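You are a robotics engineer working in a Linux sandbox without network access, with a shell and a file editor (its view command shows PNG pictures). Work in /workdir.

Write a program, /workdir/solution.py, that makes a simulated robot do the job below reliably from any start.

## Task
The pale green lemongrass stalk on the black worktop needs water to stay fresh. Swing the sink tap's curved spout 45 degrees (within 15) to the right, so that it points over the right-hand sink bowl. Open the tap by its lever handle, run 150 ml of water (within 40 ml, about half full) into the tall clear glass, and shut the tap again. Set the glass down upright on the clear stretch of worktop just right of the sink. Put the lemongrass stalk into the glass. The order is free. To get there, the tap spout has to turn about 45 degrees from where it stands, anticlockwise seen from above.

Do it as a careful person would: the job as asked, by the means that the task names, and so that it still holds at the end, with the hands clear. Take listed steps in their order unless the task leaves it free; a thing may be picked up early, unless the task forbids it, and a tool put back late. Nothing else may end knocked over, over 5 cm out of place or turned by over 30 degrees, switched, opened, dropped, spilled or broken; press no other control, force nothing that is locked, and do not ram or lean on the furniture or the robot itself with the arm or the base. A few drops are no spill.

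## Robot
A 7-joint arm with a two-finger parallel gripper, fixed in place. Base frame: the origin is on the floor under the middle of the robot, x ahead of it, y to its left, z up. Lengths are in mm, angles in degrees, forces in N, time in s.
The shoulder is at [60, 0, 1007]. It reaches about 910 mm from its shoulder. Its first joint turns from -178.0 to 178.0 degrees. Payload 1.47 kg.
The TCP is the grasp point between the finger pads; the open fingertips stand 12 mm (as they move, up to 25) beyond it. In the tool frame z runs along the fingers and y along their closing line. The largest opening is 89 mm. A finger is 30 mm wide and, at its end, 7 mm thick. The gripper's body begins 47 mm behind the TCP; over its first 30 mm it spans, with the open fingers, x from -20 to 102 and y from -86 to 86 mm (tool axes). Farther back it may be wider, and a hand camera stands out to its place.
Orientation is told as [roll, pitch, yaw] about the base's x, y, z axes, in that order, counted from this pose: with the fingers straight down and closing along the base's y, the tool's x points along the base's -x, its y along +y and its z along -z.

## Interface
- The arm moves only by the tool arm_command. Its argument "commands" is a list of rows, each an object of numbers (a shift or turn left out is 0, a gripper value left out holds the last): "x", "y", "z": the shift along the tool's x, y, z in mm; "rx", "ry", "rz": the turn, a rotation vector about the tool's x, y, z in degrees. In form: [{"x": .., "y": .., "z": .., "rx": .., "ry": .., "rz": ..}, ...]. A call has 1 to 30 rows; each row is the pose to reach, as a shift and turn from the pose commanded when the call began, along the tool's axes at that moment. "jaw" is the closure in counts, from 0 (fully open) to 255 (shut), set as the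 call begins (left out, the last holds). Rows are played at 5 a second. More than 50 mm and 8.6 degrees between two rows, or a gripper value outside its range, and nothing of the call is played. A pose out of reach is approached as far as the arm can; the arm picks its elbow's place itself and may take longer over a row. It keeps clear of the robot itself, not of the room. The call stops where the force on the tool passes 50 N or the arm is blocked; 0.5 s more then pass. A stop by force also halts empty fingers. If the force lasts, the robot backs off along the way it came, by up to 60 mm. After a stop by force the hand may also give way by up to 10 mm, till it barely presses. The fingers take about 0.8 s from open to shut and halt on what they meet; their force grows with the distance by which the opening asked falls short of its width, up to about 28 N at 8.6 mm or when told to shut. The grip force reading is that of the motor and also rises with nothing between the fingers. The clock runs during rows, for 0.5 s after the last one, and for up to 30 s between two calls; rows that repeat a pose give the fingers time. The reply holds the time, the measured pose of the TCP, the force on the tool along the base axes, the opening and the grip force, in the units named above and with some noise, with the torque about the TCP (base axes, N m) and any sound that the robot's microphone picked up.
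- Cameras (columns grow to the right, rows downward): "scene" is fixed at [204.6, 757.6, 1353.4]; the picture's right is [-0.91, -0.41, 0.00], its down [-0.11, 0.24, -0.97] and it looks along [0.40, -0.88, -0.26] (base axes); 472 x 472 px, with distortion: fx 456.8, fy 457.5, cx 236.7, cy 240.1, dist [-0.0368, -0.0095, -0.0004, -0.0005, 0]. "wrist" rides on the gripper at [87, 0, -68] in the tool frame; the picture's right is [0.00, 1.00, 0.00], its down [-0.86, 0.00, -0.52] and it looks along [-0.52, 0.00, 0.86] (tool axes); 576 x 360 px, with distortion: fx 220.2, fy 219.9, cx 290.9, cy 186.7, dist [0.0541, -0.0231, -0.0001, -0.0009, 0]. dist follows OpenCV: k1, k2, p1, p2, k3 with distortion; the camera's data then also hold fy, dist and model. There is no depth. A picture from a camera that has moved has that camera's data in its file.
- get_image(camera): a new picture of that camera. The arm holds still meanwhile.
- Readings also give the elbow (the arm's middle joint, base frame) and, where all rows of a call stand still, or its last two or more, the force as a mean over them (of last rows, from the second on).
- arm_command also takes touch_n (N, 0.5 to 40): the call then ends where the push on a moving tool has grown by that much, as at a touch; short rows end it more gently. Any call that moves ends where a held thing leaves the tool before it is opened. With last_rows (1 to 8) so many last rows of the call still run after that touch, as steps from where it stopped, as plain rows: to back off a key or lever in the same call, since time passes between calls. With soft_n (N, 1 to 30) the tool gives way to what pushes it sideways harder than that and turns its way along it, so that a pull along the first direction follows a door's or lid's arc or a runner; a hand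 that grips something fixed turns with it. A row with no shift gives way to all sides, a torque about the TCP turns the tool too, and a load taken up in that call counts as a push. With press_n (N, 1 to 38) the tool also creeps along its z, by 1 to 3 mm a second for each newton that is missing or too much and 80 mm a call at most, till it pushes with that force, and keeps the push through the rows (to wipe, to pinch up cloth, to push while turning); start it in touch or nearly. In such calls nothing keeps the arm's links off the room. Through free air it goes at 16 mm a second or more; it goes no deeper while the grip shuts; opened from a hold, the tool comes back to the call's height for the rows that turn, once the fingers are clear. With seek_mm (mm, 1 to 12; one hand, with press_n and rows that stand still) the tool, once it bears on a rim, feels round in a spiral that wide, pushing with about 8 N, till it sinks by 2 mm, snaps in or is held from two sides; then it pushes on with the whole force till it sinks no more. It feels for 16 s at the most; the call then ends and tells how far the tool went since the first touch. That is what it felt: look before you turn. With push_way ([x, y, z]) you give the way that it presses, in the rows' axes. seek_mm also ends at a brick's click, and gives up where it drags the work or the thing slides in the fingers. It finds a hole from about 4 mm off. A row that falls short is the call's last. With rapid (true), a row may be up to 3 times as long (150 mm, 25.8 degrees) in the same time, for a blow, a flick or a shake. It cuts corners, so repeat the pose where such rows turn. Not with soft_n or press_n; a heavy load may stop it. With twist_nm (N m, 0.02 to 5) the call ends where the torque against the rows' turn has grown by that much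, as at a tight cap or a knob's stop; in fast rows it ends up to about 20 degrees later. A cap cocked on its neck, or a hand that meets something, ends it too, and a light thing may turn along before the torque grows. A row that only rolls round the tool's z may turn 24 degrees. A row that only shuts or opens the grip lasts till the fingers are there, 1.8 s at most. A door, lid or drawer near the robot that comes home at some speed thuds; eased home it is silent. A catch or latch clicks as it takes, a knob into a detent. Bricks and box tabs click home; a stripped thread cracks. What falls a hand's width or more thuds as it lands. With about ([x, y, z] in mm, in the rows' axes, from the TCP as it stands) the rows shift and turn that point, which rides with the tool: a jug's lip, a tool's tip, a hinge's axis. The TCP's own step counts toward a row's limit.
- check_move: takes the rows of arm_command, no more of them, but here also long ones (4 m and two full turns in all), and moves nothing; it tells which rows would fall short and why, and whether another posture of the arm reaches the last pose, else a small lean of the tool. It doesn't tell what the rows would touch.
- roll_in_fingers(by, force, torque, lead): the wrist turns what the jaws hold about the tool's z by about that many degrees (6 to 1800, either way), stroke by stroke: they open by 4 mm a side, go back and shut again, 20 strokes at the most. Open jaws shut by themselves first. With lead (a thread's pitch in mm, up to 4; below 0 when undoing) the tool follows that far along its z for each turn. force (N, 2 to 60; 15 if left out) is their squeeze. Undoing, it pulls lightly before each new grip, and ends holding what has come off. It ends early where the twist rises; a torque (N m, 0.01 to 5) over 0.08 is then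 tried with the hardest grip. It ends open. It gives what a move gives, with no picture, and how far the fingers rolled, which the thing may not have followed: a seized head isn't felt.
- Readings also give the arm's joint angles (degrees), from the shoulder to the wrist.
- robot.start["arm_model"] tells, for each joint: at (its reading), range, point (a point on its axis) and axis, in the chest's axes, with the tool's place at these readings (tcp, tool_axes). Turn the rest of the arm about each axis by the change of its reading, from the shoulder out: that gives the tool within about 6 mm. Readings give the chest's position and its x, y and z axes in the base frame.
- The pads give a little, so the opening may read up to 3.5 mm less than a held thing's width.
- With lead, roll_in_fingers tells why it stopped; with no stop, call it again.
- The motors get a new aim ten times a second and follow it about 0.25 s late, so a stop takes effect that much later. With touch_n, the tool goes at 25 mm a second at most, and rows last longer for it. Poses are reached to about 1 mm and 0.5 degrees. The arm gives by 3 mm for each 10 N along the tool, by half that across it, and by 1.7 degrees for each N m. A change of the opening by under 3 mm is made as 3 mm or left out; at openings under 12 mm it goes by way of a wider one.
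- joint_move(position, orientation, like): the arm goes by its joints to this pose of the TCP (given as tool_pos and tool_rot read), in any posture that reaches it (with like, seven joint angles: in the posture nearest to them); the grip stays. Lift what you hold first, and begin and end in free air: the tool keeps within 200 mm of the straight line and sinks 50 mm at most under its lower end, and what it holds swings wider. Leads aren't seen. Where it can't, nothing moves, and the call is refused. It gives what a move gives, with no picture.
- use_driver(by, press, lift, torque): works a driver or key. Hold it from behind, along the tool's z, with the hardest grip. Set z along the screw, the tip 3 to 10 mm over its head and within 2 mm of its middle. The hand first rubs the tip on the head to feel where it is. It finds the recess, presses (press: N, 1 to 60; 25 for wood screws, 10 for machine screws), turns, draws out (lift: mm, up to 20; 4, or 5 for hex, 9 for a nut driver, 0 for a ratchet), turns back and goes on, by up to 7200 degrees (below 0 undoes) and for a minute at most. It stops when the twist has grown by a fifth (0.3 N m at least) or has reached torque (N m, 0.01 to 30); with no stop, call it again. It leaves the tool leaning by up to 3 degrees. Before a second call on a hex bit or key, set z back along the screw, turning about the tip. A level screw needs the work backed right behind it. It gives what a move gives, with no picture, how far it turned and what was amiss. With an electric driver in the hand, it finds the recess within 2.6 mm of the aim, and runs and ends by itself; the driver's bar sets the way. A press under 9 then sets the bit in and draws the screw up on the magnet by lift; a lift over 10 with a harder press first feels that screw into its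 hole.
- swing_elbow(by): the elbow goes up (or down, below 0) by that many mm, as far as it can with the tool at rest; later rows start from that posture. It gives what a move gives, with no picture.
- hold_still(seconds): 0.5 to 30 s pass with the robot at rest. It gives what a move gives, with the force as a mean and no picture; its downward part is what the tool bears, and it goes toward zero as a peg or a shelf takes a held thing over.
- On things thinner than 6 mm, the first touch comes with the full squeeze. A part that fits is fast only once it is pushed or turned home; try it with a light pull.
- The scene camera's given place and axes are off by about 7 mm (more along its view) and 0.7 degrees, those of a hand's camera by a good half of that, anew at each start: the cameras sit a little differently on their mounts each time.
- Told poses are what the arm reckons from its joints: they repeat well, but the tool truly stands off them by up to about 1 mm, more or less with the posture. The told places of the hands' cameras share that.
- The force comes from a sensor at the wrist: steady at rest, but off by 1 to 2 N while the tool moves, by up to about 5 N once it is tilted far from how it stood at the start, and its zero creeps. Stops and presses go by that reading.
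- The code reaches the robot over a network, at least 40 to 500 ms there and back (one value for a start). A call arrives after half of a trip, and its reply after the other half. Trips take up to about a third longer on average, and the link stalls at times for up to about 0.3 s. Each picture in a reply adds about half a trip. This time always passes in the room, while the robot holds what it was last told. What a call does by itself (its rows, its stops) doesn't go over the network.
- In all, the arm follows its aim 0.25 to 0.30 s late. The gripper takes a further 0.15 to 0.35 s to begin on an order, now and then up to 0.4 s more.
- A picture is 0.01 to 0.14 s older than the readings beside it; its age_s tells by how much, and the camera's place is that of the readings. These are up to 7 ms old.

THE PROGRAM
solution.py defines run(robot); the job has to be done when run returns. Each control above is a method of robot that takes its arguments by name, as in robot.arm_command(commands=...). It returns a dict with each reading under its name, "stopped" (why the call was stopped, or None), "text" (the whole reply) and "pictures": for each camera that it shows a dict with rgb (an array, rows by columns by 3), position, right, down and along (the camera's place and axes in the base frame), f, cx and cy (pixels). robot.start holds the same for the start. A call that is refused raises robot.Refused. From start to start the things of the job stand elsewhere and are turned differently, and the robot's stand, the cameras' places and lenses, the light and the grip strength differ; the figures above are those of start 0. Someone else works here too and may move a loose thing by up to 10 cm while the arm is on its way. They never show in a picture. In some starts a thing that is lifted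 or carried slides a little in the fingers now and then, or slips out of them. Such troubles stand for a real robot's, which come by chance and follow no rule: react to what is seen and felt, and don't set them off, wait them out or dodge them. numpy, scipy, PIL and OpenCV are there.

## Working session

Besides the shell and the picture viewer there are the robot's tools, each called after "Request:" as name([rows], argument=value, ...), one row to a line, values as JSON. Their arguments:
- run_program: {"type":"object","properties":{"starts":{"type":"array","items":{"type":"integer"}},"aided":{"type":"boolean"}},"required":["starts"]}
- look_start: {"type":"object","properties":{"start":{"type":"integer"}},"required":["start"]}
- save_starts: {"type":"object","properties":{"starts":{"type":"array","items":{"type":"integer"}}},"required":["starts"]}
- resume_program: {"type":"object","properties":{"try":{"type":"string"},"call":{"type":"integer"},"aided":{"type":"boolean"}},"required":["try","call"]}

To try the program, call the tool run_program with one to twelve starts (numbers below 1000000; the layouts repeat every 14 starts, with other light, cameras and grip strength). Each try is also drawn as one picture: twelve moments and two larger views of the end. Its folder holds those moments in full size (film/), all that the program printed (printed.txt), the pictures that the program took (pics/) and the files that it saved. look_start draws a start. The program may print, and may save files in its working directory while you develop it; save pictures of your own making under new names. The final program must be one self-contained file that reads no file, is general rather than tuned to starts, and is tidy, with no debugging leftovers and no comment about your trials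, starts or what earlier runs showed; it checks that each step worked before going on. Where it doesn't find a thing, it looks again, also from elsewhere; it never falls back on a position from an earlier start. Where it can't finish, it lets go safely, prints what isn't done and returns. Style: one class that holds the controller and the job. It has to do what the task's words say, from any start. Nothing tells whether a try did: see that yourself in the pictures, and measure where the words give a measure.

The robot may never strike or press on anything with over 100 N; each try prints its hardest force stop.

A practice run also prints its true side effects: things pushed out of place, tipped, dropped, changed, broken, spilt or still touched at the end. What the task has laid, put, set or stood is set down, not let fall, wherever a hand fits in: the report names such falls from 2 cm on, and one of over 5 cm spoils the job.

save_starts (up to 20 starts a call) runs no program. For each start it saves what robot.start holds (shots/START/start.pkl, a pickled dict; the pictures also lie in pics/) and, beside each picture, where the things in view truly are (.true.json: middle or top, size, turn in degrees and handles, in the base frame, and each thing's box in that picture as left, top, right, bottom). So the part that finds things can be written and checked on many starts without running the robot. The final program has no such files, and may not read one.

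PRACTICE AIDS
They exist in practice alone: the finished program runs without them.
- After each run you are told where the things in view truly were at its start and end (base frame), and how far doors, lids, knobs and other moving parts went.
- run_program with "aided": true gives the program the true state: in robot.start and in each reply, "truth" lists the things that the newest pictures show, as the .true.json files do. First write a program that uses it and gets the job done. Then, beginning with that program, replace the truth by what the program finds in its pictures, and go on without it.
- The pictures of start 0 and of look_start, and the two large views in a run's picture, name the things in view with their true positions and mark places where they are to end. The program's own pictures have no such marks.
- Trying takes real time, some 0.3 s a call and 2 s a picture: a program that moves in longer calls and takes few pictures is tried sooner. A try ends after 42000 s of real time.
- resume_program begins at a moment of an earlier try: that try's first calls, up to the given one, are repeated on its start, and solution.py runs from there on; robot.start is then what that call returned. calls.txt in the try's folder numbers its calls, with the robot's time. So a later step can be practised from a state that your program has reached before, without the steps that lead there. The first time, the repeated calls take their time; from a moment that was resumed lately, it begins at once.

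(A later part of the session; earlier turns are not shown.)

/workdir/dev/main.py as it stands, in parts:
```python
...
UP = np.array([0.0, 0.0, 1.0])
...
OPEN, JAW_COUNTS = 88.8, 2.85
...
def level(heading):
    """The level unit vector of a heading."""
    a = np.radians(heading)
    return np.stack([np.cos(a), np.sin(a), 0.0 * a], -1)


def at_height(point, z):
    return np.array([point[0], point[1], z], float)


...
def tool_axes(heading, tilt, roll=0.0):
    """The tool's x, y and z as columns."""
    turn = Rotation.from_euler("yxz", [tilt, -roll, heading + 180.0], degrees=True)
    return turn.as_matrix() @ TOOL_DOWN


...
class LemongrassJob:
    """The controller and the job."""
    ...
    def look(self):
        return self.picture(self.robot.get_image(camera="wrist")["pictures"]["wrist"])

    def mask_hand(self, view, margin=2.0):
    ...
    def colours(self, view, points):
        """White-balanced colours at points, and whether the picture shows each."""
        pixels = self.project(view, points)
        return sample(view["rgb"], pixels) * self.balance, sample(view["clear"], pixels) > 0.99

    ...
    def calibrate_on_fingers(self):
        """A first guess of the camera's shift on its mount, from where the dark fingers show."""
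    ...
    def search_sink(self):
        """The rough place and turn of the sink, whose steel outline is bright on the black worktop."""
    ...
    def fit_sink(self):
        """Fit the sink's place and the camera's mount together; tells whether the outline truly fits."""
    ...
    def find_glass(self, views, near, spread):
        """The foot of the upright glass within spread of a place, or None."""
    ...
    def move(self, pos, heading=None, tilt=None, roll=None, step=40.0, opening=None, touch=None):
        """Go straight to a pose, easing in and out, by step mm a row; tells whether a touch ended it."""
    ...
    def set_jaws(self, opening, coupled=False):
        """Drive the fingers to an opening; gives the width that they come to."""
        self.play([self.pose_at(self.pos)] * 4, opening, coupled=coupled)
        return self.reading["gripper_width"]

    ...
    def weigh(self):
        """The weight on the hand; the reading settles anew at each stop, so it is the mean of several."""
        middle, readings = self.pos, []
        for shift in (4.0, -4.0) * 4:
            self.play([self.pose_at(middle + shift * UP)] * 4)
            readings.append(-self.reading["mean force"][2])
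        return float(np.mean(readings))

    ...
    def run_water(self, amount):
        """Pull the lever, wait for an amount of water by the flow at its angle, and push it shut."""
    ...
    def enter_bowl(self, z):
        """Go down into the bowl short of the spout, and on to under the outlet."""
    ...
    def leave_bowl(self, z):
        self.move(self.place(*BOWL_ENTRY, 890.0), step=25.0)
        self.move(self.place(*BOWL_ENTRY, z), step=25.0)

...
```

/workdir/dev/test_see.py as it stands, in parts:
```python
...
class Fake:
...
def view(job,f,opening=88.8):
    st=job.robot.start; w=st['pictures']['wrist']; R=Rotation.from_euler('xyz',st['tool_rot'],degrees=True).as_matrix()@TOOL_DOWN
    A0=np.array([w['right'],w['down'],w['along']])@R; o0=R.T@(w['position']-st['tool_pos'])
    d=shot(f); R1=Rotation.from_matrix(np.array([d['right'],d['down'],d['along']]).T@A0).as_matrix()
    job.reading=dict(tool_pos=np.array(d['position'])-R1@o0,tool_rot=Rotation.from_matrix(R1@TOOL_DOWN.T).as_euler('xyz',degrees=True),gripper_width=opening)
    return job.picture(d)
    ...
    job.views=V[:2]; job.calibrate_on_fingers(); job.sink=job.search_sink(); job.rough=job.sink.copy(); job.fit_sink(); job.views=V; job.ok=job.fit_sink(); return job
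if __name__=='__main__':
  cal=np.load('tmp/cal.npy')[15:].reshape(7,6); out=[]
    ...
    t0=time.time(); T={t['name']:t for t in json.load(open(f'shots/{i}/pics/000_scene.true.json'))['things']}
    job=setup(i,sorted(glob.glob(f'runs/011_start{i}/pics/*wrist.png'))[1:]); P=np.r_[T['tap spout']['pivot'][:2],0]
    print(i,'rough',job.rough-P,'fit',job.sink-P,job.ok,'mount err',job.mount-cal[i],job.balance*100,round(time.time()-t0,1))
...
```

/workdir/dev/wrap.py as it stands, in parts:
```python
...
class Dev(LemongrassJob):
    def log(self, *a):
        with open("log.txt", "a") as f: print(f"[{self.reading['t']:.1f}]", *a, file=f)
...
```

View /workdir/tmp/m.png

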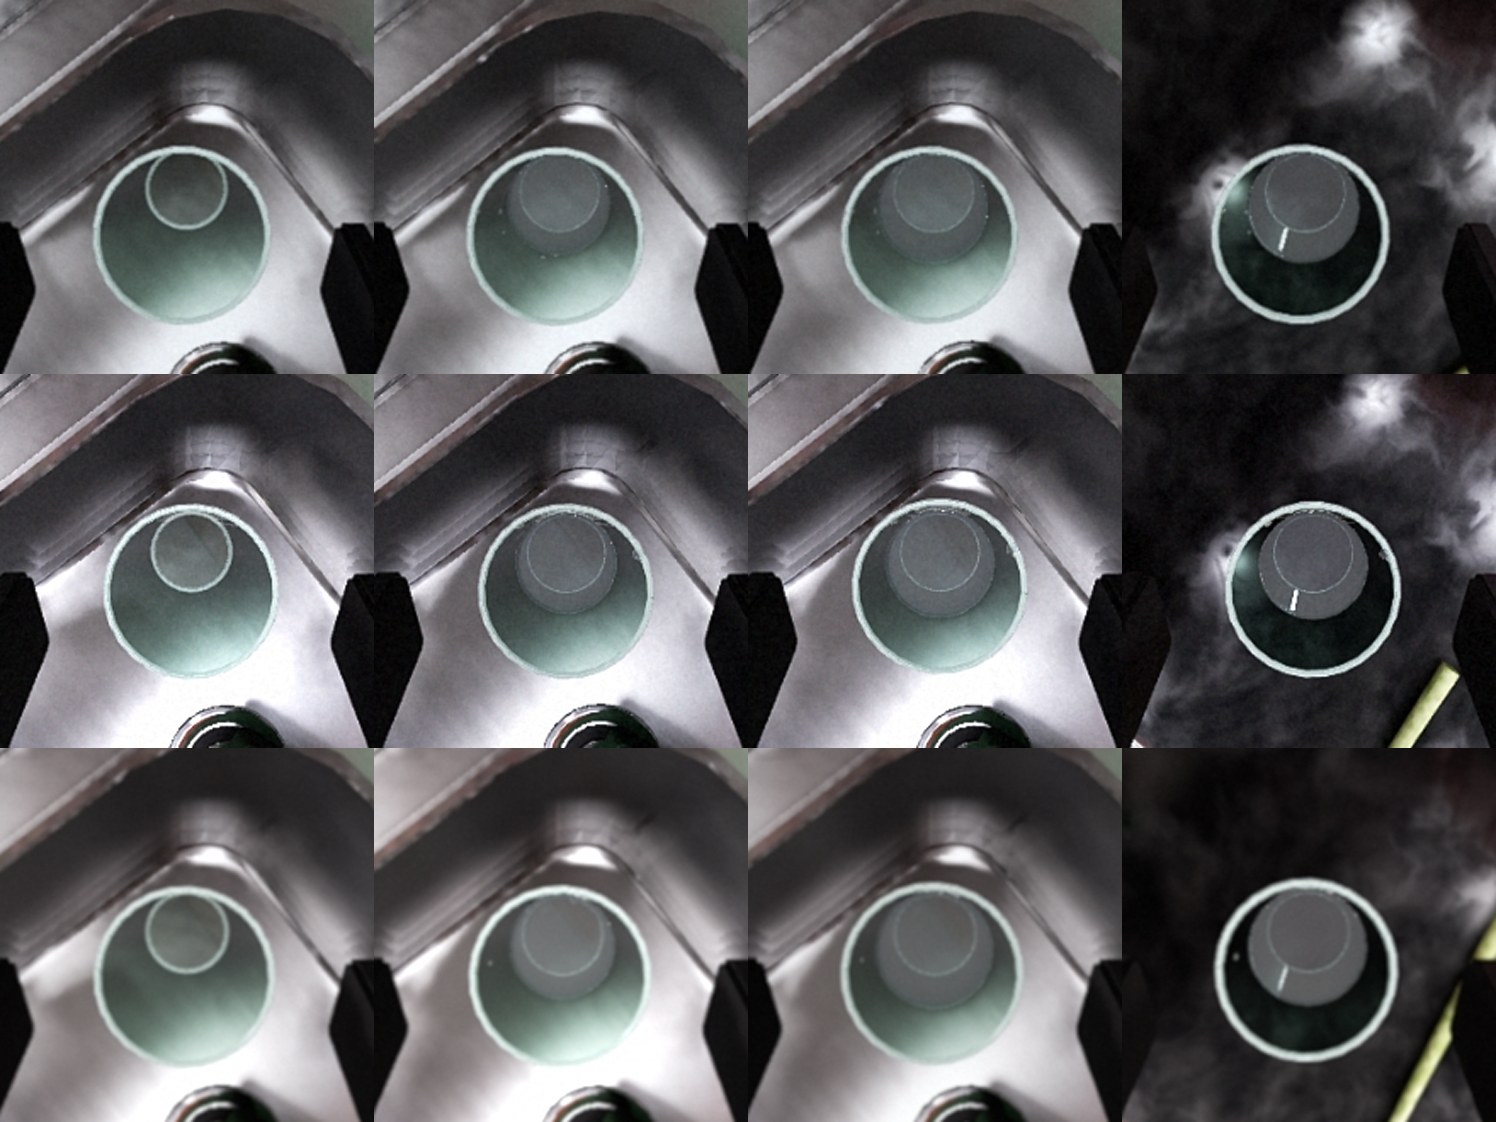

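```bash
cd /workdir && cat > dev/lev.py <<'E'
exec(open('dev/test_see.py').read().split("if __name__")[0])
import re
def load_run(run):
    i=int(re.search(r'start(\d+)',run).group(1)); job=LemongrassJob(Fake(i%14)); fs=sorted(glob.glob(run+'/pics/*wrist.png'))
    V=[view(job,f) for f in fs]
    job.views=V[:2]; job.calibrate_on_fingers(); job.sink=job.search_sink(); job.fit_sink(); job.views=V[:5]; job.fit_sink()
    for v in V: job.mask_hand(v)
    return job,V,fs
def edge_score(job,v,foot,h,r):
    sp=level(np.arange(0,360,5.)); c=foot+h*UP
    a,s1=job.colours(v,c+(r-1.2)*sp); b,s2=job.colours(v,c+(r+1.2)*sp)
    g=lambda x:(x[...,1]-.5*(x[...,0]+x[...,2]))/(x[...,1]+15)
    return np.mean(np.clip(g(b)-g(a),-.05,.1)*s1*s2), np.mean(np.clip(np.log((a.mean(1)+10)/(b.mean(1)+10)),-.3,.5)*s1*s2)
if __name__=='__main__':
  for i in (0,1,3):
    job,V,fs=load_run(f'runs/015_start{i}')
    G=job.find_glass([V[10]],at_height(V[10]['tcp'],870),60); G2=job.find_glass([V[10],V[12]],G,10)
    H,Rr=np.arange(40,95,.5),np.arange(27,35,.25)
    for ks in ([10],[12],[13,14],[10,12,13,14]):
        S=np.array([[sum(edge_score(job,V[k],G,h,r)[1] for k in ks) for r in Rr] for h in H]); a,b=np.unravel_index(S.argmax(),S.shape); print(i,ks,G,G2,'h',H[a],'r',Rr[b],round(S.max()/len(ks),2))
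    for k in (6,7,9):
        G=job.find_glass([V[k]],at_height(V[k]['tcp'],700),60); H=np.arange(10,115,.5)
        S=np.array([[edge_score(job,V[k],G,h,r)[0] for r in Rr] for h in H]); a,b=np.unravel_index(S.argmax(),S.shape); print('  bowl',k,G,'h',H[a],'r',Rr[b],round(S.max(),3))
E
python3 dev/lev.py
```

```text
0 [10] [ 500.4 -468.4  870. ] [ 500.4 -468.4  870. ] h 59.0 r 34.75 0.29
0 [12] [ 500.4 -468.4  870. ] [ 500.4 -468.4  870. ] h 82.5 r 29.5 0.39
0 [13, 14] [ 500.4 -468.4  870. ] [ 500.4 -468.4  870. ] h 84.5 r 29.5 0.25
0 [10, 12, 13, 14] [ 500.4 -468.4  870. ] [ 500.4 -468.4  870. ] h 81.5 r 29.0 0.28
  bowl 6 [681.1 107.8 700. ] h 12.0 r 28.75 0.009
  bowl 7 [681.1 108.  700. ] h 65.0 r 27.5 0.024
  bowl 9 [681.  107.6 700. ] h 75.0 r 29.0 0.024
1 [10] [ 502.1 -520.   870. ] [ 502.1 -520.   870. ] h 76.0 r 29.5 0.41
1 [12] [ 502.1 -520.   870. ] [ 502.1 -520.   870. ] h 81.0 r 28.5 0.4
1 [13, 14] [ 502.1 -520.   870. ] [ 502.1 -520.   870. ] h 80.0 r 29.25 0.29
1 [10, 12, 13, 14] [ 502.1 -520.   870. ] [ 502.1 -520.   870. ] h 79.0 r 29.0 0.32
  bowl 6 [683.8  58.2 700. ] h 114.5 r 33.5 0.014
  bowl 7 [683.5  57.9 700. ] h 64.5 r 27.0 0.022
  bowl 9 [685.5  59.3 700. ] h 53.5 r 33.5 0.022
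3 [10] [ 564.  -522.6  870. ] [ 565.5 -523.1  870. ] h 80.5 r 30.5 0.38
3 [12] [ 564.  -522.6  870. ] [ 565.5 -523.1  870. ] h 86.5 r 29.5 0.37
3 [13, 14] [ 564.  -522.6  870. ] [ 565.5 -523.1  870. ] h 91.0 r 30.0 0.23
3 [10, 12, 13, 14] [ 564.  -522.6  870. ] [ 565.5 -523.1  870. ] h 88.5 r 29.5 0.25
  bowl 6 [682.1  55.9 700. ] h 23.5 r 27.0 0.007
  bowl 7 [681.5  55.1 700. ] h 60.0 r 29.0 0.02
  bowl 9 [682.1  55.8 700. ] h 71.5 r 30.75 0.023
```

```bash
cd /workdir && cat dev/main.py dev/wrap.py > solution.py && cat >> solution.py <<'E'
def run(robot):
    job = Dev(robot); job.sink = np.array([810.1, 262.9, 0]); job.heading, job.tilt = 52., 30.; job.glass_tilt = 30.; job.spout = 50.
    job.axes = tool_axes(52, 30); job.glass = np.array([681.7, 108.7, 700.])
    def cycle(n):
        W = []
        for k in range(n):
            job.move(job.glass + 175 * UP); a = job.weigh()
            job.move(job.glass + 105 * UP, step=15); job.set_jaws(0, True); job.move(job.glass + 145 * UP, step=15); b = job.weigh()
            job.move(job.glass + 106 * UP, step=8); job.set_jaws(OPEN); W += [a, b]
        job.move(job.glass + 175 * UP); W.append(job.weigh()); job.look(); W = np.array(W)
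        d = W[1::2] - (W[:-1:2] + W[2::2]) / 2
        print('t', job.reading['t'], 'poured %.0f' % job.poured, np.round(W, 2).tolist(), np.round(d, 2).tolist(), 'mean %.3f' % d.mean())
    cycle(5)
    for amount in (190, 150):
        job.leave_bowl(1000.); job.run_water(amount); job.enter_bowl(875.); cycle(5)
E
```

```text
(no output)
```

Request:
resume_program(try="runs/015_start0", call=53, aided=true)

```text
start 0: the program crashed; ended at 105 s after 1 calls; force stops 1, the hardest at 58 N; side effects: none; picture: runs/016_start0/film.png
truly, at the start (base frame, mm): tap spout middle [732.0, 262.0, 1142.0], turned to 0.0 degrees (shut 0.0, open 60.0); tall glass middle [577.0, -453.0, 933.0], turned 16.0 degrees; worktop beside the sink top [500.0, -470.0, 870.0], turned -90.0 degrees; lemongrass stalk middle [335.0, -392.0, 877.0], turned 79.0 degrees
truly, at the end (base frame, mm): tap spout middle [759.0, 203.0, 1142.0], turned to 48.9 degrees (shut 0.0, open 60.0); tall glass middle [682.0, 109.0, 763.0], turned 110.0 degrees; worktop beside the sink top [500.0, -470.0, 870.0], turned -90.0 degrees; lemongrass stalk middle [335.0, -392.0, 877.0], turned 79.0 degrees; tap lever middle [810.0, 202.0, 942.0], turned to 0.0 degrees (shut 0.0, open 40.0); hanging cloth middle [910.0, 307.0, 1137.0], its own corners [[909.0, 348.0, 974.0], [909.0, 272.0, 970.0], [914.0, 267.0, 1036.0], [916.0, 344.0, 1030.0]], 6% lying open; chopping board middle [928.0, 20.0, 1257.0], turned -90.0 degrees; sink sponge middle [620.0, -70.0, 716.0]; plug middle [804.0, -200.0, 886.0], turned -90.0 degrees
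truly, parts that move: tap spout turns from 0 (shut) to 60 (open) degrees: 0 at the start, -0.4 to 48.9 on the way, 48.9 at the end; soap dispenser pump slides from 0 (shut) to 13 (open) mm: -0 at the start, -0 to -0 on the way, -0 at the end; tap lever turns from 0 (shut) to 40 (open) degrees: 0 at the start, 0 to 14.9 on the way, 0 at the end
Traceback (most recent call last):
  File "solution.py", line 988, in run
    cycle(5)
    ~~~~~^^^
  File "solution.py", line 982, in cycle
    job.move(job.glass + 175 * UP); a = job.weigh()
    ~~~~~~~~^^^^^^^^^^^^^^^^^^^^^^
  File "solution.py", line 507, in move
    return any(self.play(poses[first:first + 24], opening, touch) for first in range(0, count, 24))
  File "solution.py", line 507, in <genexpr>
    return any(self.play(poses[first:first + 24], opening, touch) for first in range(0, count, 24))
               ~~~~~~~~~^^^^^^^^^^^^^^^^^^^^^^^^^^^^^^^^^^^^^^^^^
  File "solution.py", line 946, in play
    try: return super().play(poses, opening, touch, coupled)
                ~~~~~~~~~~~~^^^^^^^^^^^^^^^^^^^^^^^^^^^^^^^^
  File "solution.py", line 476, in play
    raise Trouble(stopped)
<run_path>.Trouble: stopped in row 6: the force on the tool passed its limit at 58 N (the readings are from after the stop); the commanded pose is now the measured one
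```

```bash
cd /workdir && sed -n '44,60p' runs/015_start0/calls.txt; cut -c1-200 runs/016_start0/log.txt; grep -n "GLASS" runs/015_start0/log.txt
```

```text
44 85.0 s arm_command
45 87.8 s joint_move
46 89.8 s arm_command
47 92.2 s arm_command
48 94.2 s arm_command
49 95.3 s arm_command
50 96.9 s arm_command
51 100.1 s arm_command
52 101.0 s arm_command
53 103.0 s arm_command
54 105.3 s arm_command
55 107.9 s joint_move
56 110.9 s arm_command
57 113.0 s arm_command
58 115.8 s arm_command
59 115.8 s get_image
60 117.2 s arm_command
[104.6] cycle:982 7 [807.1 209.4 955.2] h52 t30 e179.7 F [0.5, -1.7, 2.2] w 40.8 0.0 j [ 34  53 -18  93  20 -43   4] ['stops so far: 1, the hardest at 58 N', 'stopped in row 6: the force on the tool p
15:[12.6] GLASS [ 577.3 -453.5  870. ] 0.97
30:[39.2] GLASS [ 576.3 -454.   870. ] 0.99
47:[77.2] GLASS [681.2 108.3 700. ] 0.86
70:[115.8] GLASS [680.7 108.3 700. ] 0.70
80:[144.1] GLASS [680.7 108.8 700. ] 0.68
105:[180.2] GLASS [680.7 107.8 700. ] 0.68
119:[218.7] GLASS [ 500.8 -468.5  870. ] 0.82
135:[247.9] GLASS [ 500.8 -469.5  870. ] 0.86
```

```bash
cd /workdir && grep -n "77.2 s" runs/015_start0/calls.txt
```

```text
40:40 77.2 s arm_command
```

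Request:
resume_program(try="runs/015_start0", call=40, aided=true)

```text
start 0: the program ran to its end; ended at 705 s after 398 calls; force stops 0; side effects: none; picture: runs/017_start0/film.png
truly, at the start (base frame, mm): tap spout middle [732.0, 262.0, 1142.0], turned to 0.0 degrees (shut 0.0, open 60.0); tall glass middle [577.0, -453.0, 933.0], turned 16.0 degrees; worktop beside the sink top [500.0, -470.0, 870.0], turned -90.0 degrees; lemongrass stalk middle [335.0, -392.0, 877.0], turned 79.0 degrees
truly, at the end (base frame, mm): tap spout middle [759.0, 203.0, 1142.0], turned to 48.9 degrees (shut 0.0, open 60.0); tall glass middle [686.0, 112.0, 763.0], turned 119.0 degrees; worktop beside the sink top [500.0, -470.0, 870.0], turned -90.0 degrees; lemongrass stalk middle [335.0, -392.0, 877.0], turned 79.0 degrees; tap lever middle [810.0, 202.0, 942.0], turned to 0.2 degrees (shut 0.0, open 40.0); sink sponge middle [620.0, -70.0, 716.0]; dish brush middle [470.0, -20.0, 720.0], turned -90.0 degrees
truly, parts that move: tap spout turns from 0 (shut) to 60 (open) degrees: 0 at the start, -0.4 to 48.9 on the way, 48.9 at the end; soap dispenser pump slides from 0 (shut) to 13 (open) mm: -0 at the start, -0 to -0 on the way, -0 at the end; tap lever turns from 0 (shut) to 40 (open) degrees: 0 at the start, 0 to 15 on the way, 0.2 at the end
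t 259.6 poured 0 [0.32, 2.45, 0.24, 2.33, 0.2, 2.47, 0.41, 2.59, 0.18, 2.45, 0.27] [2.17, 2.11, 2.16, 2.29, 2.22] mean 2.191
t 483.6 poured 192 [0.38, 3.95, 0.28, 3.83, 0.26, 3.81, 0.08, 3.72, 0.09, 3.79, 0.07] [3.62, 3.56, 3.64, 3.64, 3.72] mean 3.634
t 704.7 poured 342 [0.05, 5.14, 0.3, 5.31, 0.48, 5.23, 0.4, 5.34, 0.58, 5.6, 0.67] [4.97, 4.92, 4.79, 4.86, 4.97] mean 4.903
```

```bash
cd /workdir && grep -E "LEVER|POURED|TRUE tall" runs/017_start0/log.txt | cut -c1-130; ls runs/017_start0/pics; python3 - <<'E'
import glob,cv2,numpy as np
fs=sorted(glob.glob('/workdir/runs/017_start0/pics/*wrist.png'))[-3:]
cv2.imwrite('/workdir/tmp/m.png',np.hstack([cv2.resize(cv2.imread(f)[150:330,198:378],None,fx=2.8,fy=2.8,interpolation=cv2.INTER_CUBIC) for f in fs]))
E
```

```text
[259.6]    TRUE tall glass [682.0, 110.0, 763.0] 115.0 0
[277.4] LEVER asked 20.0 got 15.2 poured 11 lag 0.20 [14.8]
[279.0] LEVER asked 20.0 got 15.3 poured 60 lag 0.10 [14.9]
[280.6] LEVER asked 20.0 got 15.4 poured 110 lag 0.10 [14.9]
[283.6] LEVER asked -3.4 got 0.5 poured 192 lag 0.10 [-0.0]
[284.5] LEVER asked -5.2 got 0.5 poured 192 lag 0.20 [-0.0]
[285.3] LEVER asked -6.2 got 0.5 poured 192 lag 0.10 [-0.0]
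[286.1] LEVER asked -7.2 got -0.5 poured 192 lag 0.10 [-0.0]
[286.9] LEVER asked 0.0 got -0.5 poured 192 lag 0.10 [0.0]
[291.0] POURED 190 192.3884519223272
[483.6]    TRUE tall glass [683.0, 110.0, 763.0] 118.0 0
[501.3] LEVER asked 20.0 got 14.8 poured 203 lag 0.20 [14.9]
[502.9] LEVER asked 20.0 got 14.9 poured 251 lag 0.10 [15.0]
[506.3] LEVER asked -3.6 got -0.5 poured 342 lag 0.10 [-0.0]
[507.1] LEVER asked 0.0 got -0.5 poured 342 lag 0.10 [0.1]
[511.4] POURED 150 342.3406013685037
[704.7]    TRUE tall glass [686.0, 112.0, 763.0] 119.0 0
193_wrist.json
193_wrist.png
346_wrist.json
346_wrist.png
490_wrist.json
490_wrist.png
```

View /workdir/tmp/m.png

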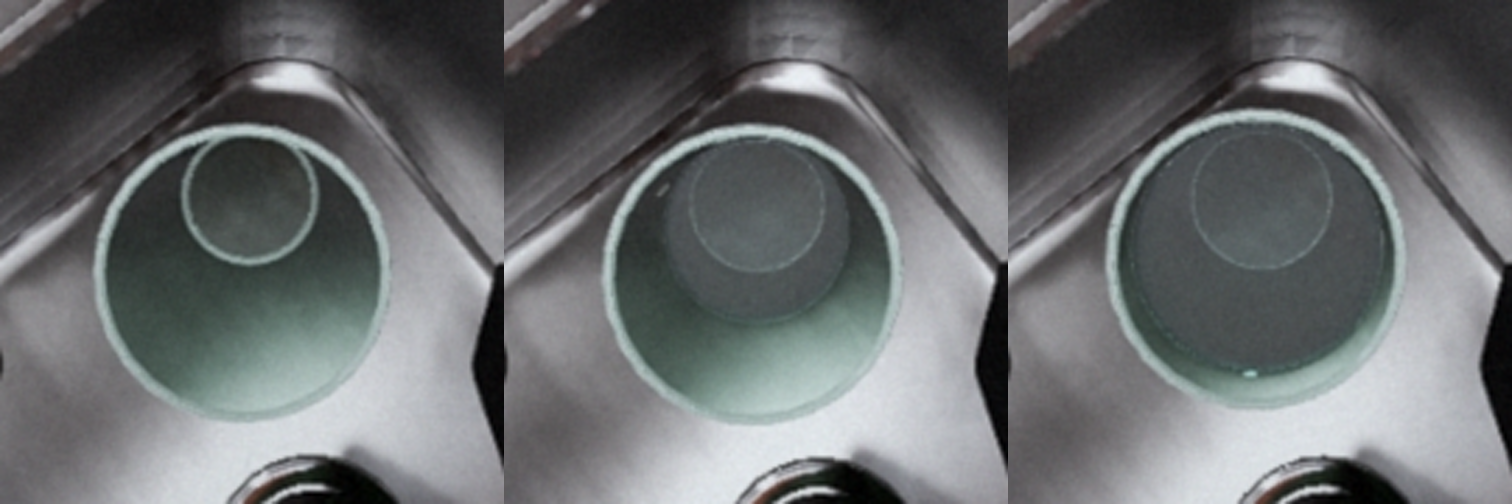

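```bash
cd /workdir && cat > dev/lev2.py <<'E'
exec(open('dev/lev.py').read().split("if __name__")[0])
R0,R1,F0=26.5,33.7,12.
def prof(job,v,G):
    hs=np.arange(16,120,1.); r=R0+(R1-R0)*(hs-F0)/(125-F0); hd=np.degrees(np.arctan2(*(G-v['origin'])[1::-1]))
    P=G+hs[:,None,None]*UP+r[:,None,None]*level(hd+np.linspace(-75,75,61))
    c,_=job.colours(v,P); return hs,((c[...,1]-.5*(c[...,0]+c[...,2]))/(c[...,1]+15)).mean(1),c.mean((1,2))
def vol(h): r=R0+(R1-R0)*(h-F0)/(125-F0); return np.pi*(h-F0)*(R0*R0+R0*r+r*r)/3000
im=np.full((500,1060,3),255,np.uint8); n=0
def show(job,v,z,tag):
    global n
    G=job.find_glass([v],at_height(v['tcp'],z),60); hs,p,l=prof(job,v,G); st=ndimage.gaussian_filter1d(p,2.5,order=1); k=st.argmax()
    print(tag,'h',hs[k],'vol %.0f'%vol(hs[k]),'step %.4f'%st[k], 'below %.3f above %.3f'%(p[max(k-14,0):max(k-3,1)].mean(),p[k+3:k+14].mean()))
    cv2.polylines(im,[np.c_[(hs-15)*10,450-p*2500].astype(np.int32)],False,[int(x) for x in np.random.default_rng(n).integers(0,220,3)],1); n+=1
for i,vs in ((0,(0,116,151,151)),(1,(0,119,150,150)),(2,(0,121,170)),(3,(0,122,167,167))):
    job,V,fs=load_run(f'runs/015_start{i}')
    for k,w in zip((6,7,9,10),vs): show(job,V[k],700 if k<10 else 870,f'{i} {k} expect {w}')
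    if i==0:
        for f,w in zip(sorted(glob.glob('runs/017_start0/pics/*wrist.png')),(0,147,276)): show(job,view(job,f),700,f'cal {w}')
cv2.imwrite('tmp/m.png',im)
E
python3 dev/lev2.py
```

```text
Traceback (most recent call last):
  File "/workdir/dev/lev2.py", line 1, in <module>
    exec(open('dev/lev.py').read().split("if __name__")[0])
    ~~~~^^^^^^^^^^^^^^^^^^^^^^^^^^^^^^^^^^^^^^^^^^^^^^^^^^^
  File "<string>", line 1
    exec(open('dev/test_see.py').read().split("
                                              ^
SyntaxError: unterminated string literal (detected at line 1)
```

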